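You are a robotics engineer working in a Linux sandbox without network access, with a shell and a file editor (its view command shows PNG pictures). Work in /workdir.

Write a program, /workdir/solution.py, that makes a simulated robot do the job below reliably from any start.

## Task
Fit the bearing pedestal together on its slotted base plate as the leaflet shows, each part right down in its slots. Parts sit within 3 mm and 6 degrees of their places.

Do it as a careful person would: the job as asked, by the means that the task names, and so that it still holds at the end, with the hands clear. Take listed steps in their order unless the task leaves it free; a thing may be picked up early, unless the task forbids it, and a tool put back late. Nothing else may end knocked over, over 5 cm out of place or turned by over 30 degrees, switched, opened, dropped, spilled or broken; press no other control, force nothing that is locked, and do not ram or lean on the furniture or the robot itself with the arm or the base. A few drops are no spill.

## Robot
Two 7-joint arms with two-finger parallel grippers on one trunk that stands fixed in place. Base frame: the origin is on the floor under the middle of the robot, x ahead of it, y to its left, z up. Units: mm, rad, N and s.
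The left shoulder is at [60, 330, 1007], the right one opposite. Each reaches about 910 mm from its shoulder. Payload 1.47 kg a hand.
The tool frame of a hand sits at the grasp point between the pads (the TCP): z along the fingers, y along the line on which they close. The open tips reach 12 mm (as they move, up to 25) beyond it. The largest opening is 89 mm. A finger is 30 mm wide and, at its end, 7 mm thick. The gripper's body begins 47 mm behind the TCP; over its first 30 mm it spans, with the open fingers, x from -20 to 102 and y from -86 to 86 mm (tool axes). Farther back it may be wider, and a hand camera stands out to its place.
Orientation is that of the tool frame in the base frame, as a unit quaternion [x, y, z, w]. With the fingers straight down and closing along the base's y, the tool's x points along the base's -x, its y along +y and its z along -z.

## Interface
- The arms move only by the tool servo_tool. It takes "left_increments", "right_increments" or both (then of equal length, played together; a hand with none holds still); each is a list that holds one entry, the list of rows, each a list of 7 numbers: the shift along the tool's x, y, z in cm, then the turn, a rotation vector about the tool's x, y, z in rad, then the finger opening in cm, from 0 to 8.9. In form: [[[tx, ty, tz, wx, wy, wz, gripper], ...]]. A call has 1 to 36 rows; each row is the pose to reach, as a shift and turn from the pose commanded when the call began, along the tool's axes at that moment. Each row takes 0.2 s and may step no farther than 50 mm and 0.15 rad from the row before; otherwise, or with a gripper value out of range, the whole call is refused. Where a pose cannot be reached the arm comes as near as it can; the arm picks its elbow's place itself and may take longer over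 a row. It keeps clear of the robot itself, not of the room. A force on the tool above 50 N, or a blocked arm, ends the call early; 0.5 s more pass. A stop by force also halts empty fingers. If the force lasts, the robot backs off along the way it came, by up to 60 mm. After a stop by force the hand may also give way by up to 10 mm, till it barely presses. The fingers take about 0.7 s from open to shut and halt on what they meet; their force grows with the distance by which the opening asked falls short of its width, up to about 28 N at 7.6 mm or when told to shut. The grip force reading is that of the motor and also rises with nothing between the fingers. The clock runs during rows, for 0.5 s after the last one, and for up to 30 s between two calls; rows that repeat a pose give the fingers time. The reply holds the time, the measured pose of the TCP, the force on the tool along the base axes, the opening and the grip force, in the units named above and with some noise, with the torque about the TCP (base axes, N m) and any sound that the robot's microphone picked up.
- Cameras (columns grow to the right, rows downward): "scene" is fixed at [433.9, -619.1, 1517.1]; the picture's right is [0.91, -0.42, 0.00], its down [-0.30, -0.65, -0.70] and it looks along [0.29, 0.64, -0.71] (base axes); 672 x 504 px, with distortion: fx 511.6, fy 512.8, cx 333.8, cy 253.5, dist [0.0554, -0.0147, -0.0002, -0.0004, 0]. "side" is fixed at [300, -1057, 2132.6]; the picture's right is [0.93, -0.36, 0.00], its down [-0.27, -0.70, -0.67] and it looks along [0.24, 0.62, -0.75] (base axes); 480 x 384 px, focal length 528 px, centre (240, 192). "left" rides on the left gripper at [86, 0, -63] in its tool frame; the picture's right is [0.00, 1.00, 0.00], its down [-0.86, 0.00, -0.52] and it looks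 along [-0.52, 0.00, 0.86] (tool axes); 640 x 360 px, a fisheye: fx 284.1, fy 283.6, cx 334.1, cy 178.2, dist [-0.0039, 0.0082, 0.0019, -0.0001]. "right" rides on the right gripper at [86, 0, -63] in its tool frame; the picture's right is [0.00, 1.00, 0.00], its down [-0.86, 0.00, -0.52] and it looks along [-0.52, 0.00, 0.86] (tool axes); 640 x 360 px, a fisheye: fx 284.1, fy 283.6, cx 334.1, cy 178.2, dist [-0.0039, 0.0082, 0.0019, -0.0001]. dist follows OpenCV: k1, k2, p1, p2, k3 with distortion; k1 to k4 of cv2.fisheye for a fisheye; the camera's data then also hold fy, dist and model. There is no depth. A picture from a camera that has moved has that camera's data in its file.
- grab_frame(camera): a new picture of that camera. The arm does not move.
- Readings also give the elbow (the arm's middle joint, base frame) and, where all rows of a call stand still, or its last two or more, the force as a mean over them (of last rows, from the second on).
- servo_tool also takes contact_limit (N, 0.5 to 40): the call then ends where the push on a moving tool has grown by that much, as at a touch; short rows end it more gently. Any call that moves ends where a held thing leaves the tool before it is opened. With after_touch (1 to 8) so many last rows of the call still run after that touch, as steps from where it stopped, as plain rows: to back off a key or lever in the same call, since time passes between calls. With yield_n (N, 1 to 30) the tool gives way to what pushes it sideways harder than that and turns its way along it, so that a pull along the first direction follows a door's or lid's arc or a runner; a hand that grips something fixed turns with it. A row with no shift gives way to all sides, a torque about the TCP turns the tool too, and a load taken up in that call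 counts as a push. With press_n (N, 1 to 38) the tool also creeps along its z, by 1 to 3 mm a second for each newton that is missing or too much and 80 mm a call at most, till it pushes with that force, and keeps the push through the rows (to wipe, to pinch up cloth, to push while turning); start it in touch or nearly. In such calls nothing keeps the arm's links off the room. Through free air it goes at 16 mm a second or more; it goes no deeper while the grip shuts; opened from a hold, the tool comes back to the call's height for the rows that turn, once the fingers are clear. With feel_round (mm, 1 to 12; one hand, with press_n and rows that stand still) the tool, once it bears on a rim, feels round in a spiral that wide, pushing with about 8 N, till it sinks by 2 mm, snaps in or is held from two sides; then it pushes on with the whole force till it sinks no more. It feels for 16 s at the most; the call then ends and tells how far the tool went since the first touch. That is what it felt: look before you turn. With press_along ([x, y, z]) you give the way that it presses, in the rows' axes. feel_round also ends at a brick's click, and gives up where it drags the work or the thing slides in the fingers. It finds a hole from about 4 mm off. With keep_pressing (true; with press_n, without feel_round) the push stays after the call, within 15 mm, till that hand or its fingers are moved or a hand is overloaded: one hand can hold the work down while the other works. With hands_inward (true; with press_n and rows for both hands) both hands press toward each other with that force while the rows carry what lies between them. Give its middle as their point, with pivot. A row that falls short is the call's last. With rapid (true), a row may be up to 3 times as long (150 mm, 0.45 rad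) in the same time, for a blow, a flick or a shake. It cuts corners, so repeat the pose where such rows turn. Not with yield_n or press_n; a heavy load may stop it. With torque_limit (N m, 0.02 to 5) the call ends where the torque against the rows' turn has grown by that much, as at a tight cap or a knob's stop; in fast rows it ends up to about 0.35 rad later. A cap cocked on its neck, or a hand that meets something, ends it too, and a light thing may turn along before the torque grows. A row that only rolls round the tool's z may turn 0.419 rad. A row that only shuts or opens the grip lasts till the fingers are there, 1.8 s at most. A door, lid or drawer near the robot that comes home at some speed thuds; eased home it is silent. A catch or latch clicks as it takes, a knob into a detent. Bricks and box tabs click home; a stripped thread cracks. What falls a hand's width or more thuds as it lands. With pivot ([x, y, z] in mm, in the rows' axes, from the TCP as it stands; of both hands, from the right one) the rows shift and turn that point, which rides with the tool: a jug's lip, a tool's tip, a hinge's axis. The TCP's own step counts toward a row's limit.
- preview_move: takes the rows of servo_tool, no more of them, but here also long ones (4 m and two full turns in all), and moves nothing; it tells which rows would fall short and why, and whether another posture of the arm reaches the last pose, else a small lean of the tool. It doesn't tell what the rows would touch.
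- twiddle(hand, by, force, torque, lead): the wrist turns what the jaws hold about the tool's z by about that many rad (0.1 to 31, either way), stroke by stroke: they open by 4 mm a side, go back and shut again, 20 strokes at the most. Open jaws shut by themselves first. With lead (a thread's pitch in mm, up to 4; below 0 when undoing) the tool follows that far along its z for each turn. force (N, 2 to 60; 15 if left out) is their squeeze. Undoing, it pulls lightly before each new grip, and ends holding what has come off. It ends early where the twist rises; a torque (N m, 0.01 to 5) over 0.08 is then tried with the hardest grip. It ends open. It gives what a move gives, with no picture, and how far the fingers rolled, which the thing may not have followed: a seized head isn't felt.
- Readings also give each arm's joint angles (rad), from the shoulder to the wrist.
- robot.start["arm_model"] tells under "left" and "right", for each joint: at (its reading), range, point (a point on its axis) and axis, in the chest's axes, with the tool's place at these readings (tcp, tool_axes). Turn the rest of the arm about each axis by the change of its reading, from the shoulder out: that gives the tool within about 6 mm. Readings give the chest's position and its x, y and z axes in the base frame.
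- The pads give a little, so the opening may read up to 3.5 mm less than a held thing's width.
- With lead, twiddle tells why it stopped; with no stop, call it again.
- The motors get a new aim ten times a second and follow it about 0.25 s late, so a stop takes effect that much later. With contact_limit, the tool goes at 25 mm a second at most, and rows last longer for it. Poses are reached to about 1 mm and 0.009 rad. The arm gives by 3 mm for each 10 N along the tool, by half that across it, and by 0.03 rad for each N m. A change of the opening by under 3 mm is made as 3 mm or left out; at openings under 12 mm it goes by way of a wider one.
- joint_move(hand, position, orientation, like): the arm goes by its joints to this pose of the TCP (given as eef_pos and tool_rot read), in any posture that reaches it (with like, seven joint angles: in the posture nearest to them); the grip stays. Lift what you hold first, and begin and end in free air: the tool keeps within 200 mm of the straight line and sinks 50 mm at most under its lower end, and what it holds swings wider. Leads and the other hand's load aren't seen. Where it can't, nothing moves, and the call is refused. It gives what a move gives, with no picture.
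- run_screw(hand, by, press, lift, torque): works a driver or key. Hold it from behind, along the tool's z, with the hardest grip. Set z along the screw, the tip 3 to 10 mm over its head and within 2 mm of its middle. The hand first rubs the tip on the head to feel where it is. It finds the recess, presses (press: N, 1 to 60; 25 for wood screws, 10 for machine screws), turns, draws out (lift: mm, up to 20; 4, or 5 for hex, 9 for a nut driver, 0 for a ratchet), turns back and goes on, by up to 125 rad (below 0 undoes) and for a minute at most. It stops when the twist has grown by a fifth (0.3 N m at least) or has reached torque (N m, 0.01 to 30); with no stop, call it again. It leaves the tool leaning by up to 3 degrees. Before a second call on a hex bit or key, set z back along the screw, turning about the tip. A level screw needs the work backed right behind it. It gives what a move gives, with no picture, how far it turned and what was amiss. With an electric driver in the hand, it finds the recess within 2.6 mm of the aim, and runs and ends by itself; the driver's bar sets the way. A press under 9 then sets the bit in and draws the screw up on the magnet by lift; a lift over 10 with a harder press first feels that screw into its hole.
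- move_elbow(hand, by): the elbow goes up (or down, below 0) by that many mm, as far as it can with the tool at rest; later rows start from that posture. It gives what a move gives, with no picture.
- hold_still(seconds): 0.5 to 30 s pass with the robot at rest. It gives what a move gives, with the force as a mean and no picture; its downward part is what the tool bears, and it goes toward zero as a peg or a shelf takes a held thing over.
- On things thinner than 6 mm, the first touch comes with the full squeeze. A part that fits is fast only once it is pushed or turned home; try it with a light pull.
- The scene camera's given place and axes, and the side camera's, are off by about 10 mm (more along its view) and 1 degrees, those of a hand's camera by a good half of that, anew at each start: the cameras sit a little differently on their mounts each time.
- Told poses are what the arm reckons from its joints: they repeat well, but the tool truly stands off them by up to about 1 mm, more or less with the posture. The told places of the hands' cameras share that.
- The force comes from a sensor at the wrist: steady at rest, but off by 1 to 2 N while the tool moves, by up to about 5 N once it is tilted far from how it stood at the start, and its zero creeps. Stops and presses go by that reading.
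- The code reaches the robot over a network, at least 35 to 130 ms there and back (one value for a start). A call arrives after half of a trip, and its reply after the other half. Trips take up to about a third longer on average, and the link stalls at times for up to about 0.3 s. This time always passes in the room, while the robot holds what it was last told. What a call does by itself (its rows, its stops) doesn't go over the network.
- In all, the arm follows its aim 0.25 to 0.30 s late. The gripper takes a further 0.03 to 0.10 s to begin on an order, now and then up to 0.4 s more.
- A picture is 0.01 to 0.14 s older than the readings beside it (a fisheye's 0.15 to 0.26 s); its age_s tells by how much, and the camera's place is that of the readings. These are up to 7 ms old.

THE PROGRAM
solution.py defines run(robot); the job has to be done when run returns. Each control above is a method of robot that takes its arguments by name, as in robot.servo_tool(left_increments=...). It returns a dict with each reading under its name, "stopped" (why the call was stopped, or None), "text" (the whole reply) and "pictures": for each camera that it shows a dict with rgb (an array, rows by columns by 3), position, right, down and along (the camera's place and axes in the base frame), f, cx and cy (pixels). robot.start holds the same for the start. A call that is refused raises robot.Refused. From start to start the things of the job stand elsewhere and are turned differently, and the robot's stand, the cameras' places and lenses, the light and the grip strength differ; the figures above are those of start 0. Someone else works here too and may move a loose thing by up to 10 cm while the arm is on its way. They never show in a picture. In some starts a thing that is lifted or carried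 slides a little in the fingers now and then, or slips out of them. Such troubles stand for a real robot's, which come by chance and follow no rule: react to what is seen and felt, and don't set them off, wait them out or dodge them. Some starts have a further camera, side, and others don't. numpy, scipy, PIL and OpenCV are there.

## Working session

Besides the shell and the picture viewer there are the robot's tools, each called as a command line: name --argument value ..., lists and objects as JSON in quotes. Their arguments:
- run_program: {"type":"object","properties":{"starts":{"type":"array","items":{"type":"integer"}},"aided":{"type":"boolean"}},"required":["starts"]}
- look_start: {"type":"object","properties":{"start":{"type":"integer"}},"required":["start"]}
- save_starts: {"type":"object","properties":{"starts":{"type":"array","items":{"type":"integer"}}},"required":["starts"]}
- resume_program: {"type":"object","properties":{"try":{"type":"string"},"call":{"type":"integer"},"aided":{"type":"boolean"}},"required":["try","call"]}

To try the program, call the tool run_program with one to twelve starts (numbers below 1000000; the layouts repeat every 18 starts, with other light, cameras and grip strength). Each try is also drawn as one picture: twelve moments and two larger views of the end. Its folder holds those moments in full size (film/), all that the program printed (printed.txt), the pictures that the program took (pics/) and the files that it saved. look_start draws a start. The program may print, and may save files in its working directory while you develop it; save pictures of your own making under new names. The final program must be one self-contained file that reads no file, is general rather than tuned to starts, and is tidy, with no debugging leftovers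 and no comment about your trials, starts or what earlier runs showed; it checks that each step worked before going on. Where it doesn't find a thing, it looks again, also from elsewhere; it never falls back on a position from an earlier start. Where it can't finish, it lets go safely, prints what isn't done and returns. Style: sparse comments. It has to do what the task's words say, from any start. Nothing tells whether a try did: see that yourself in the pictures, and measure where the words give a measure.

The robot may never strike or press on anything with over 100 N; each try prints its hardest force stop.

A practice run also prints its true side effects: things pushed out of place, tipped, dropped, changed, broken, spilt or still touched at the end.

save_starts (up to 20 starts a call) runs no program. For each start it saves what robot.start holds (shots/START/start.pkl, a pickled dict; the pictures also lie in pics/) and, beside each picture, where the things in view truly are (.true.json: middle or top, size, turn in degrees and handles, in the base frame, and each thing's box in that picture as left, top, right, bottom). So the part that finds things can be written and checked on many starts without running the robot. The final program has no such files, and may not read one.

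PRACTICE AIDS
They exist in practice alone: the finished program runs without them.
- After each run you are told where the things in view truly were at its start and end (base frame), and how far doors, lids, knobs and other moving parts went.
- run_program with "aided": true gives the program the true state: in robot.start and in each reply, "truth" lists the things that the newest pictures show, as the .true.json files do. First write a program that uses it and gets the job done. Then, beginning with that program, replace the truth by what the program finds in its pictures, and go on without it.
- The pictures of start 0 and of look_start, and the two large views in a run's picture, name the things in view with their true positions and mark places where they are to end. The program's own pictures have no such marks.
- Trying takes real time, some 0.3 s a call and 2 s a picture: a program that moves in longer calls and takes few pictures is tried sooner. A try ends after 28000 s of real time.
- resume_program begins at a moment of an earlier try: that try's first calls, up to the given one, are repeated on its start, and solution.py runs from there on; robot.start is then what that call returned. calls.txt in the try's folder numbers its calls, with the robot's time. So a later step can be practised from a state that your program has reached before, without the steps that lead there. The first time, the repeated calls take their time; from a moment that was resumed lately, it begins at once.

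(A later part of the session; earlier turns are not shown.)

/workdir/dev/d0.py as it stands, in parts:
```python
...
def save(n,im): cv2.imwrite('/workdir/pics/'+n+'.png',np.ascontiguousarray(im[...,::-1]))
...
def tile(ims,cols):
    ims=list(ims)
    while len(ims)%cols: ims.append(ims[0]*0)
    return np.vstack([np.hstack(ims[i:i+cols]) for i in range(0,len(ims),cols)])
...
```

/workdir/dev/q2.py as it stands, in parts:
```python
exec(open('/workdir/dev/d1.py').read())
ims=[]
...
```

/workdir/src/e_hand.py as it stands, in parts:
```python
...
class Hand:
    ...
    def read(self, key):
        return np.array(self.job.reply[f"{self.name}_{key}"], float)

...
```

```bash
cd /workdir; cat src/e_hand.py src/f_plan.py
```

```text
# ---------------------------------------------------------------- the arms

CLEAR, TRAVEL = 848.0, 890.0


class Trouble(Exception):
    """A step did not work."""


def viewpoint(target, distance, azimuth, elevation):
    R = pointing(azimuth, np.radians(58.85 - elevation))
    return frame(target - R @ apply(NOMINAL_MOUNT, distance * Z), R)


def backed(pose, distance):
    """The tool's pose moved upward in the plane of its pads."""
    return shifted(pose, distance * unit(Z - pose[2, 1] * pose[:3, 1]))


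class Chain:
    def __init__(self, start, name):
        model, origin, axes = start["arm_model"][name], np.array(start["chest position"]), np.array(start["chest axes"])
        self.at = np.array(model["at"])
        self.low, self.high = np.array(model["range"]).T
        self.points, self.axes = np.array(model["point"]) @ axes + origin, unit(np.array(model["axis"]) @ axes)
        self.tool = frame(np.array(model["tcp"]) @ axes + origin, square((np.array(model["tool_axes"]) @ axes).T))
        self.sense = np.sign(self.axes[0, 2])

    def forward(self, q):
        R, t = np.tile(np.eye(3), (len(q), 1, 1)), np.zeros((len(q), 3))
        points, axes = [], []
        for point, axis, angle in zip(self.points, self.axes, (q - self.at).T[..., None, None]):
            points.append(R @ point + t)
            axes.append(R @ axis)
            K = np.cross(np.eye(3), axis)
            R = R + np.sin(angle) * (R @ K) + (1 - np.cos(angle)) * (R @ (K @ K))
            t = points[-1] - R @ point
        T = np.tile(np.eye(4), (len(q), 1, 1))
        T[:, :3, :3], T[:, :3, 3] = R, t
        return T @ self.tool, np.stack(points, 1), np.stack(axes, 1)

    def refine(self, poses, q, rounds=25):
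        for _ in range(rounds):
            T, points, axes = self.forward(q)
            D = poses[:, :3, :3] @ T[:, :3, :3].transpose(0, 2, 1)
            turn = Rotation.from_quat(np.c_[D[:, 2, 1] - D[:, 1, 2], D[:, 0, 2] - D[:, 2, 0], D[:, 1, 0] - D[:, 0, 1],
                                            1.000001 + np.trace(D, axis1=1, axis2=2)]).as_rotvec()
            error = np.c_[(poses[:, :3, 3] - T[:, :3, 3]) / 300, turn]
            J = np.concatenate([np.cross(axes, T[:, None, :3, 3] - points) / 300, axes], 2)
            step = (J @ np.linalg.solve(J.transpose(0, 2, 1) @ J + 1e-3 * np.eye(6), error[..., None]))[..., 0]
            q = q + step / np.maximum(1, np.abs(step).max(1, keepdims=True) / 0.5)
            q[:, 6] = (q[:, 6] + np.pi) % (2 * np.pi) - np.pi
            q[:, 3] = np.maximum(q[:, 3], 0.6)
        return q, np.linalg.norm(error, axis=1) * 300

    def strain(self, q):
        room = np.minimum(q - self.low, self.high - q).min(1)
        cost = (0.5 * q[:, 2] ** 2 + 0.1 * q[:, 4] ** 2 + 8 * np.maximum(0, 1.1 - q[:, 3]) ** 2
                + 12 * np.maximum(0, 0.45 - room) ** 2 + 2 * np.maximum(0, 0.4 - q[:, 5]) ** 2)
        return np.where((room > 0.1) & (np.abs(q[:, 2]) < 1.3), cost, np.inf)

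    def room(self, poses):
        """How far within the arm's reach these poses lie."""
        out = poses[..., :3, 3] - 247 * poses[..., :3, 2] - self.points[0]
        along = (out * poses[..., :3, 2]).sum(-1)
        return 644 - np.hypot(along, np.sqrt(np.abs((out ** 2).sum(-1) - along ** 2)) - 76)

    def solve(self, poses):
        """An elbow-up posture for each pose, and its strain: infinite where the pose is out of reach."""
        poses = np.reshape(poses, (-1, 4, 4))
        q, cost = np.zeros((len(poses), 7)), np.full(len(poses), np.inf)
        out = poses[:, :3, 3] - 247 * poses[:, :3, 2] - self.points[0]
        near, bearing = self.room(poses) > -5, np.arctan2(out[:, 1], out[:, 0])
        for swing in (0.0, 0.45, -0.45, 0.9, -0.9):
            todo = np.flatnonzero(near & (cost > 0.5 * swing ** 2 + 0.1))
            if len(todo):
                seeds = np.tile([0, 0.5, swing, 1.5, 0, 1.0, 0], (len(todo), 1))
                seeds[:, 0] = self.sense * bearing[todo] - 0.7 * swing
                seeds[:, 6] = np.arctan2(poses[todo, 1, 0], poses[todo, 0, 0]) - bearing[todo]
                seeds[:, 6] *= -self.sense
                found, error = self.refine(poses[todo], seeds)
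                strain = np.where(error < 0.3, self.strain(found), np.inf)
                better = strain < cost[todo]
                q[todo[better]], cost[todo[better]] = found[better], strain[better]
        return q, cost


class Hand:
    def __init__(self, job, name):
        self.job, self.name = job, name
        self.chain = Chain(job.robot.start, name)
        self.side = 1 if name == "left" else -1
        self.mount = NOMINAL_MOUNT
        self.aim, self.order, self.grasp = self.pose, 89.0, None

    def read(self, key):
        return np.array(self.job.reply[f"{self.name}_{key}"], float)

    @property
    def pose(self):
        return frame(self.read("eef_pos"), Rotation.from_quat(self.read("tool_rot")).as_matrix())

    @property
    def opening(self):
        return float(self.read("grip_width"))

    @property
    def load(self):
        return next(iter(self.job.scene.parts(self)), None)

    def follow(self, poses, opening=None, **options):
        """One servo call through these poses; tells why it stopped early, if it did."""
        self.order = self.order if opening is None else float(opening)
        rows = [[*(untwist(inv(self.aim) @ p) / [10, 10, 10, 1, 1, 1]).tolist(), self.order / 10] for p in poses]
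        stopped = self.job.call("servo_tool", **{f"{self.name}_increments": [rows]}, **options)
        line = unit(poses[-1][:3, 3] - self.aim[:3, 3])
        if stopped and "on the row's line" in stopped:
            self.aim = frame(self.aim[:3, 3] + line * (line @ (self.pose - self.aim)[:3, 3]), poses[-1][:3, :3])
        else:
            self.aim = self.pose if stopped or "press_n" in options or apart(self.pose, poses[-1]) > 15 else poses[-1]
        return stopped

    def slide(self, *poses, opening=None, step=30.0, **options):
        rows = [self.aim]
        for pose in poses:
            start, way = rows[-1], untwist(inv(rows[-1]) @ pose)
            count = np.ceil(max(np.linalg.norm(way[:3]) / step, np.linalg.norm(way[3:]) / 0.12))
            count = int(np.clip(count, 1, 35 // len(poses)))
            rows += [start @ twist(way * (i + 1) / count) for i in range(count)]
        return self.follow(rows[1:] + rows[-1:], opening, **options)

    def grip(self, opening):
        self.follow([self.aim] * 4, opening)

    def push(self, pose, force, step=2):
        """Moves toward the pose till something bears the push, twice over; tells whether something did."""
        return all(self.slide(pose, step=step, contact_limit=limit) for limit in (force, force + 2))

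    def feel(self):
        self.follow([self.aim] * 2, press_n=10, feel_round=3, press_along=(-self.aim[2, :3]).tolist())

    def raised(self, pose, height):
        """The pose lifted till all of the gripper and its load is above this height."""
        points = gripper(26)[0]
        if self.load:
            points = np.vstack([points, apply(self.load.at, self.load.shape.points)])
        return shifted(pose, Z * max(0.0, height - apply(pose, points)[:, 2].min()))

    def overhead(self, pose):
        """The pose at travelling height, drawn toward the shoulder as far as reach demands, and a posture for it."""
        high = self.raised(pose, TRAVEL)
        inward = unit((self.chain.points[0] - high[:3, 3]) * [1, 1, 0])
        drawn = np.arange(0, 160, 10)
        poses = np.array([shifted(high, inward * d) for d in drawn])
        postures, strain = self.chain.solve(poses)
        if not np.isfinite(strain.min()):
            raise Trouble(f"the {self.name} arm can't get there")
        best = np.argmin(strain + 0.02 * drawn)
        return poses[best], postures[best]

    def swing(self, pose, posture):
        stopped = self.job.call("joint_move", hand=self.name, position=pose[:3, 3].tolist(), like=posture.tolist(),
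                                orientation=Rotation.from_matrix(pose[:3, :3]).as_quat().tolist())
        self.aim = self.pose if stopped else pose
        if stopped:
            raise Trouble(f"the {self.name} arm was stopped on its way")

    def rise(self):
        if self.raised(self.aim, TRAVEL)[2, 3] > self.aim[2, 3] + 3:
            self.slide(self.raised(self.aim, CLEAR), self.overhead(self.aim)[0])

    def travel(self, pose, opening=None):
        """Goes over everything to this pose; among the things, only as far as nothing is touched."""
        clear = self.raised(pose, CLEAR)
        if apart(clear, self.raised(self.aim, CLEAR), 100) > 20:
            self.job.make_way(self)
            self.rise()
            self.swing(*self.overhead(pose))
        near = clear if self.aim[2, 3] > clear[2, 3] - 3 else self.aim
        if apart(self.aim, near) > 0.5 or opening not in (None, self.order):
            self.slide(near, opening=opening)
        if apart(self.aim, pose) > 0.5 and self.push(pose, 6, step=10):
            raise Trouble(f"the {self.name} hand met something")

    def retire(self):
        place = (580, 480 * self.side, 960) if self.load else (380, 540 * self.side, 1030)
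        self.travel(frame(place, pointing(-0.3 * self.side)))

    def look(self):
        self.job.call("hold_still", seconds=0.5)
        if apart(self.aim, self.pose) > 2:
            self.aim = self.pose
        picture = self.job.robot.grab_frame(camera=self.name)["pictures"][self.name]
        return View(picture, self.read("eef_pos"), self.opening, self)


# ---------------------------------------------------------------- planning

HOVER = 62.0
Move = collections.namedtuple("Move", "hand part grasp goal cost")


class Planner:
    def __init__(self, scene, hands):
        self.scene, self.hands = scene, hands

    def clearance(self, part, pose, grasp, carrier=None):
        """The least room that the gripper has as it takes or leaves the part at this pose."""
        others = [t for t in self.scene.known(part, carrier or part) if t.holder not in self.hands]
        least = np.inf
        for opening, rise in ((grasp.width, 0), *((grasp.opening, rise) for rise in (0, 8, 20, 40, 70))):
            points, margins = gripper(opening)
            points = apply(backed(pose @ grasp.pose, rise), points)
            least = min(least, (self.scene.gap(points, others) - margins).min())
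            if least < 0 or part.shape.distance(apply(inv(pose), points[margins > 1])).min() < 3:
                return -1.0
        return least

    def stretch(self, hand, poses):
        """A cost that grows as the poses near the end of the arm's reach, and is infinite under the table's top."""
        room = np.minimum(hand.chain.room(poses), hand.chain.room(poses + frame(HOVER * Z, np.zeros((3, 3)))) + 6)
        lowest = poses[..., 2, 3] + (poses[..., 2, :3] @ gripper(26)[0][::12].T).min(-1)
        possible = (room > 3) & (lowest > self.scene.table - 8) & (poses[..., 2, 2] < -0.2)
        return np.where(possible, (np.maximum(0, 35 - room) / 25) ** 2, np.inf)

    def effort(self, hand, part, pose, grasp, carrier=None):
        room, tool = self.clearance(part, pose, grasp, carrier), pose @ grasp.pose
        return np.inf if room < 0 else 0.3 * max(0.0, 3 - room) + hand.chain.solve([tool, backed(tool, 25)])[1].max()

    def choose(self, parts, goals, grasps, goal_costs=0.0, carrier=None):
        """The best way to bring one of these parts to one of these poses, if there is any."""
        goals, poses = np.array(goals), np.array([g.pose for g in grasps])
        ways, costs = [], []
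        for part, hand in itertools.product(parts, self.hands):
            if part.holder is hand:
                options = [(hand.grasp._replace(pose=inv(part.at)), 0.0)]
            elif part.holder in self.hands or hand.load:
                continue
            else:
                options = zip(grasps, self.stretch(hand, part.pose @ poses))
            for grasp, stretch in options:
                if np.isfinite(stretch):
                    ways.append((hand, part, grasp))
                    costs.append(grasp.cost + stretch + goal_costs + self.stretch(hand, goals @ grasp.pose))
        costs = np.reshape(costs, (len(ways), len(goals)))

        @functools.cache
        def taking(i):
            hand, part, grasp = ways[i]
            return 0.0 if part.holder is hand else self.effort(hand, part, part.pose, grasp)

        best, least, tried = None, np.inf, 0
        for i, k in zip(*np.unravel_index(np.argsort(costs, None), costs.shape)):
            if costs[i, k] >= least or tried > (400 if best is None else 40):
                break
            if costs[i, k] + taking(i) < least:
                tried += 1
                hand, part, grasp = ways[i]
                total = costs[i, k] + taking(i) + self.effort(hand, part, goals[k], grasp, carrier)
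                if total < least:
                    best, least = Move(hand, part, grasp, goals[k], total), total
        return best

    def spots(self, part, reserved):
        """Poses at which the part can wait on the table, and how little each suits."""
        scene = self.scene
        vacancy = scene.vacancy([(t.shape, t.pose) for t in scene.known(part) if t.holder not in self.hands] + reserved)
        places = GRID[::8, ::8].reshape(-1, 2)
        far = np.min([np.linalg.norm(places - hand.chain.points[0, :2], axis=1) for hand in self.hands], 0)
        rests = [(flat(0, 0, 0, yaw), 0.0) for yaw in np.radians(np.arange(0, 360, 30))]
        if part.kind is BOSSES and part.pose[2, 2] < 0.5:
            rests += [(flat(0, 0, 0, yaw) @ LYING @ turn, 4 + np.cos(yaw))
                      for yaw in np.radians(np.arange(90, 271, 45)) for turn in BOSSES.turns]
        poses, costs = [], []
        for rest, extra in rests:
            points = apply(rest, part.shape.points)
            outline = places[:, None] + points[::1 + len(points) // 50, :2]
            gap, inside = vacancy(outline).min(1), scene.on_table(outline).min(1)
            cost = (np.maximum(0, 45 - gap) / 12 + np.maximum(0, 45 - inside) / 20 + np.maximum(0, far - 620) / 25
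                    + np.linalg.norm(places - part.pose[:2, 3], axis=1) / 300 + extra)
            cost[(gap < 14) | (inside < 8) | (far > 690)] = np.inf
            for i in np.argsort(cost)[:6]:
                if np.isfinite(cost[i]):
                    poses.append(shifted(rest, [*places[i], scene.table - points[:, 2].min()]))
                    costs.append(cost[i])
        return poses, np.array(costs)

    def needs(self, holder):
        """The plain tool poses at which the remaining work on this holder is done, each with its hand."""
        scene, needs = self.scene, []
        for kind in KINDS[:-1]:
            parts = [t for t in scene.waiting(kind) if t in scene.known() and holder in (scene.base, t.holder)]
            if parts:
                picks = np.array([levelled(t.pose) @ kind.plain for t in parts])
                hand = max(self.hands, key=lambda h: h.chain.room(picks).min())
                poses = [holder.pose @ p @ kind.plain for p in scene.open_places(kind)] if holder is scene.base else picks
                needs += [(hand, backed(pose, 25)) for pose in poses]
        return needs

    def room(self, holder, shifts):
        moved = np.zeros((len(shifts), 4, 4))
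        moved[:, :3, 3] = shifts
        return np.min([hand.chain.room(pose + moved) for hand, pose in self.needs(holder)] + [np.full(len(shifts), 16)], 0)

    def shift(self, holder):
        """The slide that brings the work on this holder within reach, and how far it nudges the plate rest."""
        scene, now = self.scene, self.room(holder, [np.zeros(3)])[0]
        best, least = (np.zeros(3), 0.0), -8 * now - 45
        if now > 5:
            return best
        shifts = np.array([(x, y, 0.0) for x in range(-220, 61, 5) for y in range(-200, 201, 5)])
        length = np.linalg.norm(shifts, axis=1)
        costs = length - 8 * self.room(holder, shifts)
        walls = scene.vacancy([(t.shape, t.pose) for t in scene.known(holder, scene.rest) if t.kind is None])
        rest = scene.vacancy([(t.shape, t.pose) for t in scene.known() if t is scene.rest])
        rim = apply(holder.pose, holder.shape.points)[:, :2]
        for i in np.argsort(costs):
            if costs[i] >= least:
                break
            path = rim + np.linspace(0, 1, 2 + int(length[i] / 4))[:, None, None] * shifts[i, :2]
            if (scene.on_table(path[-1]).min() < -60 or scene.on_table(path[-1].mean(0)) < 70
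                    or (walls(path) < np.minimum(walls(rim) - CELL, 9)).any()):
                continue
            nudge = length[i] * np.maximum.accumulate((rest(path) < CELL).any(1)).mean()
            if nudge < 36 and costs[i] + 3 * nudge < least:
                best, least = (shifts[i], nudge), costs[i] + 3 * nudge
        return best

    def swept(self, holder, shift):
        return [(holder.shape, shifted(holder.pose, s * shift)) for s in np.linspace(0, 1, 2 + int(np.linalg.norm(shift) / 15))]

    def between_grippers(self, one, other):
        """The room between two grippers on one part, as the second comes and the first goes."""
        least = np.inf
        for a, b in ((one, other), (other, one)):
            still = cKDTree(apply(a.pose, gripper(a.width)[0]))
            for opening, back in ((b.width, 0), (b.opening, 0), (b.opening, 15), (b.opening, 40)):
                points, margins = gripper(opening)
                points = apply(b.pose @ frame(-back * Z), points)
                least = min(least, (still.query(points, distance_upper_bound=30)[0] - margins).min())
                if least < 5:
                    return least
        return least

    def meeting(self, giver, given, taken):
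        """A pose of the part over the table at which both hands can hold it."""
        taker = self.hands[self.hands[0] is giver]
        across = unit(taken.pose[:3, 2] - given.pose[:3, 2]) * giver.side
        first = unit(np.cross(across, [0.3, 0.5, 0.8]))
        level = np.array([first, across, np.cross(first, across)])
        centre = (given.pose[:3, 3] + taken.pose[:3, 3]) / 2
        poses = np.array([frame((x, 0, z), rot(X, roll) @ rot(Y, pitch) @ level) @ frame(-centre)
                          for x in (600, 660) for z in (960, 1010) for roll in (0, 0.3, -0.3)
                          for pitch in np.radians(np.arange(0, 360, 20))])
        cost = poses[:, 2, 3] / 100
        for hand, grasp in ((giver, given), (taker, taken)):
            for tools in (poses @ grasp.pose, poses @ grasp.pose @ frame(-HOVER * Z)):
                skins = gripper(40)[0][::8] @ tools[:, :3, :3].transpose(0, 2, 1) + tools[:, None, :3, 3]
                cost = cost + hand.chain.solve(tools)[1] + np.maximum(0, tools[:, 2, 2] + 0.5)
                cost[(skins[..., 2].min(1) < TRAVEL) | (skins[..., 0].max(1) > 780)] = np.inf
        return poses[cost.argmin()] if np.isfinite(cost.min()) else None
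```

```bash
cd /workdir; cat src/g_job.py; cat dev/patch.py dev/p2.py dev/d1.py dev/lay.py
```

```text
# ---------------------------------------------------------------- the job

OVERVIEW = [((620, 400), 370, -22, 72), ((780, 300), 330, 0, 65), ((600, 60), 370, 10, 72), ((600, 250), 340, 180, 80)]
CLOSER = [((500, 520), 300, -70, 75), ((760, 480), 280, -10, 55), ((780, 130), 280, 20, 55), ((520, 130), 300, -70, 75)]


class Job:
    def __init__(self, robot):
        self.robot, self.reply, self.scene = robot, robot.start, Scene()
        self.hands = [Hand(self, name) for name in HANDS]
        self.planner = Planner(self.scene, self.hands)
        self.active = None
        self.slid = {}

    def call(self, control, **arguments):
        try:
            self.reply = getattr(self.robot, control)(**arguments)
        except self.robot.Refused as refusal:
            raise Trouble(f"{control} was refused: {refusal}") from None
        for hand in self.hands:
            part = hand.load
            if part and hand.opening < 0.45 * part.kind.width:
                part.put(None)
                hand.aim = hand.pose
                raise Trouble(f"a {part.name} slipped out of the fingers")
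        return self.reply["stopped"]

    def make_way(self, hand):
        if self.active is not hand:
            self.active = self.hands[self.hands[0] is hand]
            self.active.retire()
            self.active = hand

    # ------------------------------------------------------------ seeing

    def pictures(self, hand, places):
        views = []
        for (x, y), distance, azimuth, elevation in places:
            target = np.array([x, y * hand.side, self.scene.table + 10])
            hand.travel(viewpoint(target, distance, np.radians(azimuth * hand.side), elevation), None if hand.load else 89)
            views.append(hand.look())
        return views

    def go_round(self, hand, centre, directions):
        """Views of this point from about these directions: azimuths from the arm's own, and elevations."""
        bearing = np.arctan2(*(centre - hand.chain.points[0])[1::-1])
        options = list(itertools.product((0, 20, -20, 40, -40), (0, 10, -10, 20, -20), (250, 290)))
        views = []
        for azimuth, elevation in directions:
            poses = np.array([viewpoint(centre, d, bearing + np.radians(azimuth + a), elevation + e) for a, e, d in options])
            skins = np.array([apply(pose, gripper(89)[0][::10]) for pose in poses])
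            cost = hand.chain.solve(poses)[1] + np.abs(options) @ [0.01, 0.03, 0.005]
            cost[(skins[..., 0].max(1) > centre[0] + 150) | (skins[..., 2].min(1) < CLEAR + 15)] = np.inf
            if np.isfinite(cost.min()):
                hand.travel(poses[cost.argmin()], 89)
                views.append(hand.look())
        return views

    def calibrate(self, hand, overview):
        """Finds how the hand's camera is mounted, from views of the base plate from all sides; returns these."""
        def spot(view, pose):
            start = search(BASE, pose, [view], [15, 15, 12, 0, 0, 0.06], cell=3)[0]
            return fit(BASE, start, [view], [20, 20, 20, 0.05, 0.05, 0.05], reaches=(7, 4, 2.5, 1.5))

        def misses(z):
            rows = [untwist(inv(base @ twist(z[6:])) @ v.pose @ twist(z[:6]) @ inv(v.pose) @ f.pose) for v, f in sightings]
            return np.r_[np.ravel(rows * np.repeat([1, 150], 3)), z[:6] * np.repeat([0.03, 15], 3), 0.3 * z[8]]

        fits = []
        for view in overview:
            chart = Chart([view], self.scene.table)
            guesses = chart.match(BASE.prisms[0].loops, 8, chart.level(8)[Chart.STEEL], np.radians(np.arange(0, 180, 2.5)), 2)
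            fits += [spot(view, pose) for pose in guesses]
        rough = max(fits, key=lambda f: f.merit, default=Fit(None))
        if rough.share < 0.45:
            return None
        base = flat(*rough.pose[:2, 3], self.scene.table + 8, heading(rough.pose))
        views = self.go_round(hand, base[:3, 3], ((-135, 85), (-45, 45), (45, 50), (135, 80)))
        sightings = [(view, f) for view in views if (f := spot(view, base)).share > 0.45]
        if len(sightings) < 3:
            return None
        result = least_squares(misses, np.zeros(12))
        if result.fun.std() > 0.8:
            return None
        hand.mount = hand.mount @ twist(result.x[:6])
        return views

    def survey(self):
        views = []
        for hand in self.hands:
            for places in (OVERVIEW, OVERVIEW, CLOSER):
                overview = self.pictures(hand, places)
                around_base = self.calibrate(hand, overview)
                if around_base:
                    views += overview + around_base
                    break
            else:
                raise Trouble("the base plate was not found")
        self.scene.outline = Chart(views, self.scene.table).outline()
        self.review(views)

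    def review(self, views=None):
        """Looks over the whole table, and finds what is not where it was."""
        scene = self.scene
        views = views or [v for hand in self.hands for v in self.pictures(hand, OVERVIEW)]
        missing = [t for t in scene.things if t.holder is None]
        for thing in missing:
            if thing.at is not None:
                seen = scene.settle(thing, thing.at, scene.best_views(views, thing.at, 3), 6)
                thing.put(seen.pose if seen.share > 0.5 and seen.count > 50 else None)
        for again in (False, True):
            missing = [t for t in missing if t.at is None]
            if missing and again:
                views += [v for hand in self.hands[::-1] for v in self.pictures(hand, CLOSER)]
            chart = Chart(views, scene.table)
            for thing in missing:
                scene.find(thing, chart)
        for thing in missing:
            if thing.at is None and thing not in (scene.rest, scene.leaflet):
                raise Trouble(f"a {thing.name} was not found")

    def locate(self, thing, view, span=6):
        seen = self.scene.settle(thing, thing.pose, [view], span)
        if seen.share < 0.5 or seen.count < 40:
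            raise Trouble(f"the {thing.name} is not where it was")
        thing.put(seen.pose)

    def check_load(self, hand, view):
        """Measures how the part sits in the fingers."""
        part, others = hand.load, self.scene.around(hand.load)
        seen = fit(part.shape, part.pose, [view], [1, 0.5, 1, 0.005, 0.02, 0.005], others)
        self.note("held", seen.share, seen.count, untwist(inv(part.pose) @ seen.pose))
        if seen.share > 0.5:
            part.put(seen.pose, hand)

    def note(self, *words):
        pass

    # ------------------------------------------------------------ handling

    def take_hold(self, move):
        """Shuts the fingers on the part; tells whether it did, or found the part elsewhere than planned."""
        hand, part, kind = move.hand, move.part, move.part.kind
        planned = part.pose @ move.grasp
        hand.travel(backed(planned, HOVER), kind.opening)
        self.locate(part.holder or part, hand.look())
        tool = part.pose @ move.grasp
        if apart(planned, tool) > 6:
            return False
        hand.slide(backed(tool, HOVER - 4))
        if hand.slide(tool, step=6, contact_limit=5) and apart(hand.aim, tool) > 3.5:
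            raise Trouble(f"the fingers met something on their way to a {part.name}")
        hand.grip(0)
        if abs(hand.opening - kind.width + 0.7) > 2.5:
            hand.grip(kind.opening)
            raise Trouble(f"the fingers did not get a {part.name}")
        return True

    def pick(self, move):
        hand, part = move.hand, move.part
        if part.holder is not hand:
            if not self.take_hold(move):
                return False
            off = untwist(inv(hand.pose) @ part.pose @ move.grasp) * [1, 0, 1, 0, 1, 0]
            part.at, part.holder = twist(off) @ inv(move.grasp), hand
            hand.slide(shifted(hand.aim, 14 * Z), step=4)
            hand.rise()
        return True

    def let_go(self, hand, pose, holder=None):
        part = hand.load
        part.put(pose, holder)
        hand.grip(part.kind.opening)
        hand.slide(shifted(hand.aim, 12 * Z), shifted(hand.aim, HOVER * Z), step=12)

    def seat(self, hand, holder, place):
        """Puts the part that the hand holds down into its slots."""
        part, kind = hand.load, hand.load.kind

        def tool(rise, aside=0):
            return levelled(holder.pose @ place) @ frame((aside, 0, rise)) @ inv(part.at)

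        def offset():
            return (inv(holder.pose @ place) @ part.pose)[:3, 3]

        def line_up(pose):
            for _ in range(3):
                planned = pose()
                hand.travel(planned)
                view = hand.look()
                self.check_load(hand, view)
                self.locate(holder, view)
                if apart(planned, pose()) < 4:
                    return
            raise Trouble(f"the {holder.name} does not keep its place")

        line_up(lambda: hand.raised(tool(0, kind.aside), CLEAR))
        for _ in range(3):
            line_up(lambda: tool(kind.entry + 6, kind.aside))
            hand.slide(tool(kind.entry + 3), step=2)
            self.note("above", offset())
            for _ in range(4):
                hand.slide(shifted(hand.aim, -(offset()[2] + 2) * Z), step=2, contact_limit=3)
                height = offset()[2]
                self.note("touch", offset(), hand.read("wrist_force"))
                if height < 3.5:
                    break
                hand.press(10, 2, feel_round=3)
                self.note("felt", offset(), self.reply["stopped"])
                if not 2 < offset()[2] < height - 1.5:
                    break
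            hand.press(8, 6)
            self.note("pressed", offset(), hand.read("wrist_force"))
            if abs(offset()[2]) < 2.5:
                self.let_go(hand, holder.pose @ place, holder)
                return self.inspect(part, hand.look())
            hand.slide(shifted(hand.aim, (kind.entry + 6 - offset()[2]) * Z), step=4)
        raise Trouble(f"a {part.name} does not go into its place")

    def inspect(self, part, view):
        self.locate(part.holder, view)
        others = self.scene.around(part)
        fits = [agreement(part.shape, shifted(part.pose, z * Z), [view], others) for z in range(-1, 9)]
        self.note("inspect", fits[1].count, np.array([f.share for f in fits]))

    def park(self, part, reserved=()):
        """Sets the part down on a free spot of the table, within easy reach."""
        spots, costs = self.planner.spots(part, list(reserved))
        move = self.planner.choose([part], spots, costs) if spots else None
        if move is None:
            raise Trouble(f"there is no way to set a {part.name} aside")
        if self.pick(move):
            hand = move.hand
            hand.travel(shifted(move.goal, 25 * Z) @ inv(part.at))
            self.check_load(hand, hand.look())
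            hand.slide(shifted(move.goal, 22 * Z) @ inv(part.at))
            hand.slide(shifted(hand.aim, -27 * Z), step=2, contact_limit=3)
            if abs(part.pose[2, 3] - move.goal[2, 3]) > 4.5:
                raise Trouble(f"a {part.name} did not come down on the table")
            self.let_go(hand, shifted(move.goal, (part.pose - move.goal)[:3, 3] * [1, 1, 0]))

    def drag(self, holder, shift):
        """Slides a board or the base plate over the table by a part that stands in it."""
        moves = [self.planner.choose([part], [shifted(part.pose, shift)], turns=[np.eye(4)], carrier=holder)
                 for part in self.scene.parts(holder) if part.kind not in (TOPS, BOSSES)]
        moves = sorted(filter(None, moves), key=lambda m: (m.part.kind is not WEBS, np.linalg.norm(m.part.at[:2, 3])))
        if not moves:
            raise Trouble(f"there is no way to slide the {holder.name}")
        move, hand = moves[0], moves[0].hand
        if self.take_hold(move):
            before, held = holder.pose, inv(hand.pose) @ holder.pose
            hand.slide(shifted(hand.aim, shift + 3 * unit(shift)), step=4, contact_limit=30)
            hand.slide(hand.pose)
            holder.put(levelled(shifted(hand.pose @ held, (before - hand.pose @ held)[2, 3] * Z)))
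            self.slid[holder] = self.slid.get(holder, 0) + (holder.pose - before)[:3, 3]
            hand.grip(move.part.kind.opening)
            hand.slide(shifted(hand.aim, 12 * Z), shifted(hand.aim, HOVER * Z), step=12)
            self.locate(holder, hand.look(), 12)

    # ------------------------------------------------------------ the order of the work

    def prepare(self):
        """Does one thing that has to be done before the next part goes in; tells whether there was any."""
        scene, planner = self.scene, self.planner
        slides = {holder: planner.shift(holder) for holder in (scene.large, scene.small, scene.base)}
        for board in (scene.large, scene.small):
            way_back = -self.slid.get(board, np.zeros(3))
            if np.linalg.norm(way_back) > 30 and planner.room(board, way_back[None])[0] > 5:
                slides[board] = way_back, 0.0
        slides = {holder: slide for holder, slide in slides.items() if slide[0].any()}
        reserved = [(BASE, scene.base.pose), *(area for holder, (shift, _) in slides.items() for area in planner.swept(holder, shift))]
        if any(nudge for _, nudge in slides.values()):
            reserved += planner.swept(scene.rest, sum(nudge * unit(shift) for shift, nudge in slides.values()))
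        vacancy = scene.vacancy(reserved)
        for part in sorted(scene.loose(), key=lambda t: t is scene.top):
            if vacancy(apply(part.pose, part.shape.points)[:, :2]).min() < 10:
                self.park(part, reserved)
                return True
        for holder, (shift, nudge) in slides.items():
            if scene.parts(holder):
                self.drag(holder, shift)
                if nudge:
                    self.review()
                return True
        return False

    def advance(self, kind):
        scene = self.scene
        held = next((hand.load for hand in self.hands if hand.load), None)
        if held is None and self.prepare():
            return
        if held and held.kind is not kind:
            return self.park(held, [(BASE, scene.base.pose)])
        parts = [held] if held else scene.waiting(kind)
        move = self.planner.choose(parts, [scene.base.pose @ place for place in scene.open_places(kind)])
        if move is None:
            if kind not in (TOPS, BOSSES):
                raise Trouble(f"there is no way to bring a {kind.name} to its place")
            return self.park(parts[0], [(BASE, scene.base.pose)])
        place = inv(scene.base.pose) @ move.goal
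        if self.pick(move):
            self.seat(move.hand, scene.base, place)

    def assemble(self):
        troubles = 0
        for kind in KINDS:
            for _ in range(40):
                if not self.scene.open_places(kind):
                    break
                try:
                    self.advance(kind)
                except Trouble as trouble:
                    troubles += 1
                    if troubles > 2:
                        raise
                    print(f"{trouble}; looking again")
                    self.review()
            else:
                raise Trouble(f"the work on a {kind.name} makes no headway")

    def finish(self):
        for hand in self.hands:
            hand.retire()


def run(robot):
    job = Job(robot)
    try:
        job.survey()
        job.assemble()
    except Trouble as trouble:
        print(f"Not finished: {trouble}.")
    job.finish()


# ---- development only
import pickle, time, traceback
np.set_printoptions(suppress=True, linewidth=200, precision=2)
_log = open('log.txt', 'w'); _n = [0]; _views = open('views.pkl', 'wb')
def _fmt(w):
    if isinstance(w, np.ndarray) and w.shape == (6,): return str(w * [1, 1, 1, 57.3, 57.3, 57.3])
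    if isinstance(w, np.ndarray) and w.shape == (4, 4): return f"{w[:3,3].round(1)} yaw {np.degrees(heading(w)):.1f} up {np.degrees(w[2,:2]).round(1)}"
    return f'{w:.2f}' if isinstance(w, float) else str(w)
def _say(*w): print(f'[{_n[0]}]', *map(_fmt, w), file=_log, flush=True)
Job.note = lambda s, *w: _say('   ', *w)
_call = Job.call
def call(s, c, **k):
    _n[0] += 1
    try: return _call(s, c, **k)
    finally:
        if s.reply['stopped'] and ('contact_limit' not in k and 'feel_round' not in k or 'touch' not in s.reply['stopped'] and 'sank' not in s.reply['stopped']) or 'eard' in s.reply['text'] or 'sound' in s.reply['text']: _say('  !!', c, s.reply['stopped'], [l for l in s.reply['text'].split('\n') if 'eard' in l or 'sound' in l])
Job.call = call
_look = Hand.look
def look(h):
    v = _look(h); _n[0] += 1; v.n = _n[0]
    pickle.dump((v.n, h.name, {**v.picture, 'rgb': None}, h.read('eef_pos'), h.opening, h.mount, [(t.at, t.holder and t.holder.name) for t in h.job.scene.things], [x.pose for x in h.job.hands], h.job.scene.outline), _views); _views.flush()
    return v
Hand.look = look
def _wrap(cls, name, before=None, after=None):
    f = getattr(cls, name)
    def g(s, *a, **k):
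        if before: _say(name, *before(s, *a, **k))
        try: r = f(s, *a, **k)
        except Trouble as e:
            if not hasattr(e, 'told'): e.told = 1; _say('TROUBLE', e)
            raise
        if after: _say(name, '->', *after(s, r, *a, **k))
        return r
    setattr(cls, name, g)
_wrap(Job, 'take_hold', lambda s, m: (m.hand.name, m.part.name, m.part.pose, 'grasp', m.grasp[:3, 3], np.degrees(np.arccos(min(1, -m.grasp[2, 2]))), 'goal', m.goal), lambda s, r, m: (r, m.hand.opening, untwist(inv(m.hand.pose) @ m.part.pose @ m.grasp), m.hand.read('wrist_force')))
_wrap(Job, 'seat', lambda s, h, o, p: (h.name, h.load.name, p))
_wrap(Job, 'park', lambda s, p, r=(): (p.name,))
_wrap(Job, 'drag', lambda s, h, d: (h.name, d, h.pose), lambda s, r, h, d: (h.pose,))
_wrap(Job, 'calibrate', None, lambda s, r, h, o: (h.name, r and len(r), untwist(inv(NOMINAL_MOUNT) @ h.mount)))
_wrap(Job, 'review', None, lambda s, r, v=None: [x for t in s.scene.things if t.holder is None for x in ('\n     ', t.name, t.at)])
_wrap(Job, 'advance')
_settle = Scene.settle
def settle(s, t, p, V, span):
    f = _settle(s, t, p, V, span)
    if len(V) == 1 and V[0].n == _n[0]: _say('    locate', t.name, f.share, f.count, untwist(inv(p) @ f.pose))
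    return f
Scene.settle = settle
_run = run
def run(robot):
    t0 = time.time()
    try: _run(robot)
    except Exception: traceback.print_exc(); traceback.print_exc(file=_log)
    finally: _say('real', time.time() - t0, 'cpu', time.process_time(), 'MB', __import__('resource').getrusage(0).ru_maxrss >> 10)
# planner-only dry run: handling is replaced by ideal state changes
exec(open('/workdir/dev/lay.py').read()); exec(open('/workdir/src/g_job.py').read())
class R: Refused=ValueError
def desc(m):
    T=m.part.pose@m.grasp; G=m.goal@m.grasp
    return f"{m.hand.name[0]} {m.part.name} lean {np.degrees(np.arccos(-m.grasp[2,2])):.0f} room {m.hand.chain.room(T):.0f}/{m.hand.chain.room(G):.0f}"
class Dry(Job):
    def review(s,v=None): s.out.append('review')
    def pick(s,m): s.out.append(desc(m)); s.m=m; m.hand.overhead(m.part.pose@m.grasp); m.hand.overhead(m.goal@m.grasp); return True
    def seat(s,h,holder,place): s.m.part.at,s.m.part.holder=place,holder
    def park(s,part,reserved=()):
        spots,costs=s.planner.spots(part,list(reserved)); m=s.planner.choose([part],spots,costs) if spots else None
        if m is None: raise Trouble('no park '+part.name)
        s.out.append('PARK '+desc(m)+f' {m.goal[:2,3]}'); part.put(m.goal); s.ims.append((apply(part.pose,part.shape.points),(255,0,255)))
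    def take_hold(s,m): s.out.append('DRAG '+desc(m)+f' {(m.goal-m.part.pose)[:2,3].round()}'); d=(m.goal-m.part.pose)[:3,3]; h=m.part.holder; h.put(shifted(h.pose,d)); s.slid[h]=s.slid.get(h,0)+d; s.ims.append((apply(h.pose,h.shape.points),(0,150,0))); return False
ims=[]
for k in map(int,sys.argv[1:]):
    r=R(); r.start=pickle.load(open(f'/workdir/shots/{k}/start.pkl','rb')); j=Dry(r); j.scene=j.planner.scene=load(k); j.out=[]; j.ims=[]; t0=time.time()
    try: j.assemble()
    except Trouble as e: j.out.append('FAIL '+str(e))
    print(k,round(time.time()-t0),'; '.join(o for o in j.out if o[:4].isupper() or 'lean 0' not in o or 'top' in o),flush=True)
    ims.append(plan_view(load(k),str(k),extra=j.ims))
save('lay2',tile(ims,3))
exec(open('/workdir/dev/lay.py').read()); exec(open('/workdir/src/g_job.py').read())
import os
class R: Refused=ValueError
def replay(run):
    """job + the views of a run, each with the believed state at that time"""
    k=int(run.split('start')[1]); r=R(); r.start=pickle.load(open(f'/workdir/shots/{k%18}/start.pkl','rb')); j=Job(r); V=[]
    pics=sorted(p for p in glob.glob(f'/workdir/runs/{run}/pics/*.png') if not os.path.basename(p).startswith('000'))
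    f=open(f'/workdir/runs/{run}/views.pkl','rb'); recs=[]
    while True:
        try: recs.append(pickle.load(f))
        except EOFError: break
    pics=[p for p in pics]; P={}
    for p in pics:
        m=json.load(open(p[:-4]+'.json')); P.setdefault(tuple(np.round(m['position'],1)),[]).append(p)
    for rec in recs:
        n,name,pic,tcp,op,mount,things,poses,outline=rec
        c=P[tuple(np.round(pic['position'],1))]; path=c.pop(0) if len(c)>1 else c[0]
        pic['rgb']=cv2.imread(path)[...,::-1].copy(); h=j.hands[name=='right']; h.mount=mount
        v=View(pic,tcp,op,h); v.n,v.name,v.things,v.poses,v.outline,v.path=n,name,things,poses,outline,path; V.append(v)
    return j,V
def restore(j,v):
    S=j.scene; S.outline=v.outline; by={t.name:t for t in S.things[:6]}|{h.name:h for h in j.hands}
    j.reply=dict(j.reply)
    for h,T in zip(j.hands,v.poses): j.reply[h.name+'_eef_pos']=T[:3,3]; j.reply[h.name+'_tool_rot']=Rotation.from_matrix(T[:3,:3]).as_quat()
    for t,(at,holder) in zip(S.things,v.things): t.at,t.holder=at,by[holder] if holder else None
    return S
exec(open('/workdir/dev/d0.py').read())
def load(k):
    S=Scene(); ats,S.outline=pickle.load(open(f'/workdir/dev/scene{k}.pkl','rb'))
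    for t,a in zip([S.base,S.large,S.small,S.rest,S.leaflet,S.top,*S.bosses],ats): t.at=a
    if k==9: S.bosses[0].at=flat(608,206,753,0.1)@LYING; S.bosses[1].at=flat(870,475,747)
    return S
def plan_view(S,label='',s=.4,extra=()):
    im=np.full((int(700*s),int(1400*s),3),255,np.uint8)
    px=lambda p:np.c_[(750-p[:,1])*s,(1050-p[:,0])*s]
    cv2.fillPoly(im,[px(S.outline).astype(np.int32)],(205,230,205))
    for y in(330,-330):
        cv2.circle(im,tuple(px(np.array([[60,y]]))[0].astype(int).tolist()),int(718*s),(200,200,255),1)
    for t in sorted(S.known(),key=lambda t:apply(t.pose,t.shape.points)[:,2].max()):
        for p in t.shape.prisms:
            P=apply(t.pose@p.place,np.array([(*xy,z) for xy in p.loops[0] for z in(p.low,p.high)]))
            col={'base plate':(90,90,110),'top plate':(40,40,200),'boss':(255,0,0),'leaflet':(230,230,230)}.get(t.name,(220,170,90) if 'board' in t.name or 'rest' in t.name else (0,0,0))
            cv2.fillConvexPoly(im,cv2.convexHull((px(P)*16).astype(np.int32)),col,cv2.LINE_AA,4)
    for P,col in extra:
        for p in px(P): cv2.circle(im,(int(p[0]),int(p[1])),1,col,-1)
    cv2.putText(im,label,(5,18),0,.6,(0,0,0),1)
    return im
if __name__=='__main__' and sys.argv[0].endswith('lay.py'):
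    save('lay',tile([plan_view(load(k),str(k)) for k in range(18)],3))
```

```bash
cd /workdir; ls runs | tail -30; ls runs/017_start12; cat dev/d0.py; tail -30 runs/017_start12/log.txt; cat runs/017_start12/printed.txt
```

```text
007_start5
007_start6
007_start7
007_start8
008_start10
008_start11
008_start12
008_start13
008_start14
008_start15
008_start16
008_start17
008_start9
009_start17
010_start17
011_start17
012_start17
013_start17
014_start17
015_start17
016_start16
017_start0
017_start1
017_start10
017_start12
017_start13
017_start17
017_start3
017_start9
018_start12
calls.txt
film
film.png
log.txt
pics
printed.txt
solution.py
views.pkl
import pickle,glob,json,time,sys
for f in('a_geom','b_parts','c_view','d_scene','e_hand','f_plan'): exec(open(f'/workdir/src/{f}.py').read())
class H:
    def __init__(s,x=np.zeros(6)): s.mount=NOMINAL_MOUNT@twist(x)
def loadviews(path,hands):
    st,log=pickle.load(open(path,'rb')); V=[]; last=st
    for n,k,r in log:
        if 'left_eef_pos' in r: last=r
        if n=='grab_frame' and k['camera'] in hands:
            h=k['camera']; v=View(r['pictures'][h],last[h+'_eef_pos'],last[h+'_grip_width'],hands[h]); v.name=h; v.r=last; v.truth=r.get('truth'); V.append(v)
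    return st,V
def save(n,im): cv2.imwrite('/workdir/pics/'+n+'.png',np.ascontiguousarray(im[...,::-1]))
def draw(v,items,s=2,others=None,crop=None):
    im=cv2.resize(np.asarray(v.picture['rgb']),None,fx=s,fy=s,interpolation=cv2.INTER_CUBIC); allp=[]
    for k,(sh,T) in enumerate(items):
        P,uv,n=v.trace(sh,T,[o for o in (others if others is not None else items) if o[1] is not T])
        if not len(P): continue
        off,c=v.crossings(uv,n,1.5); ok=np.abs(off).min(1)<.7; allp.append(uv)
        for p,o in zip(uv,ok): cv2.circle(im,tuple(int(x) for x in ((p+.5)*s-.5)*8),8,(0,255,0) if o else (255,0,0),-1,cv2.LINE_AA,3)
    if crop and allp:
        c=(np.vstack(allp).min(0)+np.vstack(allp).max(0))/2*s
        im=cv2.getRectSubPix(im,crop,(float(int(c[0])),float(int(c[1]))))
    return im
def tile(ims,cols):
    ims=list(ims)
    while len(ims)%cols: ims.append(ims[0]*0)
    return np.vstack([np.hstack(ims[i:i+cols]) for i in range(0,len(ims),cols)])
def show(T): return f"{T[:3,3].round(2)} yaw {np.degrees(heading(T)):.2f} up {np.degrees(T[2,:2]).round(2)}"
def ortho(v,T,w,h,s=4):
    U,W=np.meshgrid((np.arange(int(w*s))+.5)/s-w/2,h/2-(np.arange(int(h*s))+.5)/s)
    uv=v.project(apply(T,np.stack([U,W,0*U],-1))).astype(np.float32)
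    return cv2.remap(np.asarray(v.picture['rgb']),uv[...,0],uv[...,1],cv2.INTER_CUBIC)
np.set_printoptions(suppress=True,linewidth=160)
def survey(k,hands=None):
    hands=hands or {h:H() for h in HANDS}
    out,truth=pickle.load(open(glob.glob(f'/workdir/runs/00[78]_start{k}/views.pkl')[0],'rb'))
    V=[]
    for tag,h,p,tcp,op,q in out:
        v=View(p,tcp,op,hands[h]); v.tag,v.name=tag,h; V.append(v)
    return V,truth,hands
[33] calibrate -> left 4 [ 1.84  4.47 -5.08  0.02 -0.4   0.39]
[67] calibrate -> right 4 [ 2.69  1.36 -7.12 -0.59  0.64  0.15]
[93] review -> 
      leaflet [837.6 -74.  741.5] yaw -1.2 up [0.  0.1] 
      base plate [571.5 -10.  747.7] yaw 163.2 up [-0.  0.] 
      large board [662.2 277.  757.3] yaw -76.1 up [-0.   0.2] 
      small board [ 687.3 -322.3  757.7] yaw -82.4 up [ 0.  -0.1] 
      top plate [468.4 212.1 763.1] yaw 96.0 up [ 0.6 -0.9] 
      plate rest [484.1 281.2 755.4] yaw 69.2 up [ 0. -0.] 
      boss [603.6 -75.6 755.5] yaw -0.0 up [-0.1  0. ] 
      boss [752.8  23.9 752.3] yaw 169.6 up [-57.3   0. ]
[93] park boss
[93] take_hold right boss [603.6 -75.6 755.5] yaw -0.0 up [-0.1  0. ] grasp [ 0.   0.  28.4] 0.00 goal [ 580. -160.  747.] yaw -30.0 up [0. 0.]
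[99]     locate boss 0.86 65 [ 0.32  0.03  0.08 -0.09  0.05 -0.  ]
[102] take_hold -> True 24.10 [ 0.12  0.26  0.04 -0.15 -0.08 -0.04] [-0.3  0.1  0.5]
[109]     held 0.95 39 [ 0.22  0.01  0.28 -0.01  0.1  -0.  ]
[111]   !! servo_tool stopped in row 14 (right hand): the force on the tool changed by as much as was asked; the commanded pose now lies on the row's line, as far along as the tool got []
[113] take_hold left web [718.5 290.9 757.5] yaw -76.1 up [-0.   0.2] grasp [ 0.    0.   53.89] 0.00 goal [566.  -28.2 747.7] yaw 163.2 up [-0.  0.]
[119]     locate large board 0.89 740 [-0.   -0.13  0.02 -0.1  -0.06 -0.04]
[122] take_hold -> True 4.70 [ 0.1  -0.14  0.13 -0.22 -0.06 -0.16] [-0.2  0.1  0.1]
[124] seat left web [ 0. 19.  0.] yaw -0.0 up [0. 0.]
[125]   !! joint_move stopped (left hand): the held thing left the tool; the commanded pose is now the measured one ['heard: thud']
[125] TROUBLE a web slipped out of the fingers
[179] TROUBLE a web was not found
[180] real 513.27 cpu 77.44 MB 348
a web slipped out of the fingers; looking again
Not finished: a web was not found.
```

View /workdir/start0/pics/000_scene.png

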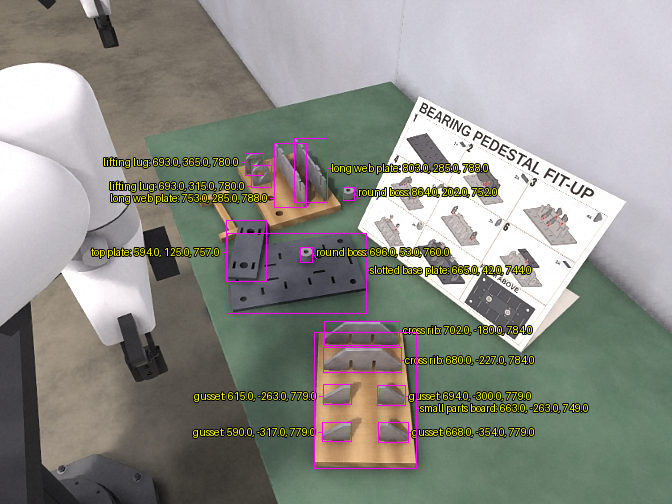

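```bash
cd /workdir; cat > dev/v1.py <<'E'
exec(open('/workdir/dev/d1.py').read())
ims=[]
for run,n0 in (('017_start12',125),('017_start1',111)):
    j,V=replay(run); W=[v for v in V if v.n>n0]; print(run,[(v.n,v.name) for v in W])
    ims+=[v.image for v in W[:4]]
save('v1',tile(ims,2))
E
python dev/v1.py; tail -12 runs/017_start1/log.txt
```

```text
017_start12 [(129, 'left'), (133, 'left'), (136, 'left'), (139, 'left'), (144, 'right'), (148, 'right'), (151, 'right'), (154, 'right'), (157, 'right'), (160, 'right'), (163, 'right'), (166, 'right'), (170, 'left'), (173, 'left'), (176, 'left'), (179, 'left')]
017_start1 []
[84]     held 0.82 45 [-0.26  0.03  0.27  0.01 -0.05 -0.  ]
[86]   !! servo_tool stopped in row 14 (left hand): the force on the tool changed by as much as was asked; the commanded pose now lies on the row's line, as far along as the tool got []
[88] park top plate
[88] take_hold left top plate [566.6 277.3 761.3] yaw 89.9 up [ 3.8 -0.5] grasp [ 0.  0. 14.] 0.00 goal [520. 620. 748.] yaw -120.0 up [0. 0.]
[94]     locate top plate 0.84 337 [ 0.04  0.55 -0.4   0.44 -0.16  0.  ]
[97] take_hold -> True 58.10 [-0.09  0.31  0.34  0.08 -0.03  0.13] [-0.4  0.1 -0.1]
[104]     held 0.81 288 [ 0.35  0.29  0.67  0.    0.04 -0.07]
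[106]   !! servo_tool stopped in row 11 (left hand): the force on the tool changed by as much as was asked; the commanded pose now lies on the row's line, as far along as the tool got []
[106] TROUBLE a top plate did not come down on the table
[111]   !! joint_move stopped (left hand): the held thing left the tool; the commanded pose is now the measured one []
[111] TROUBLE a top plate slipped out of the fingers
[112] real 348.29 cpu 44.28 MB 376
```

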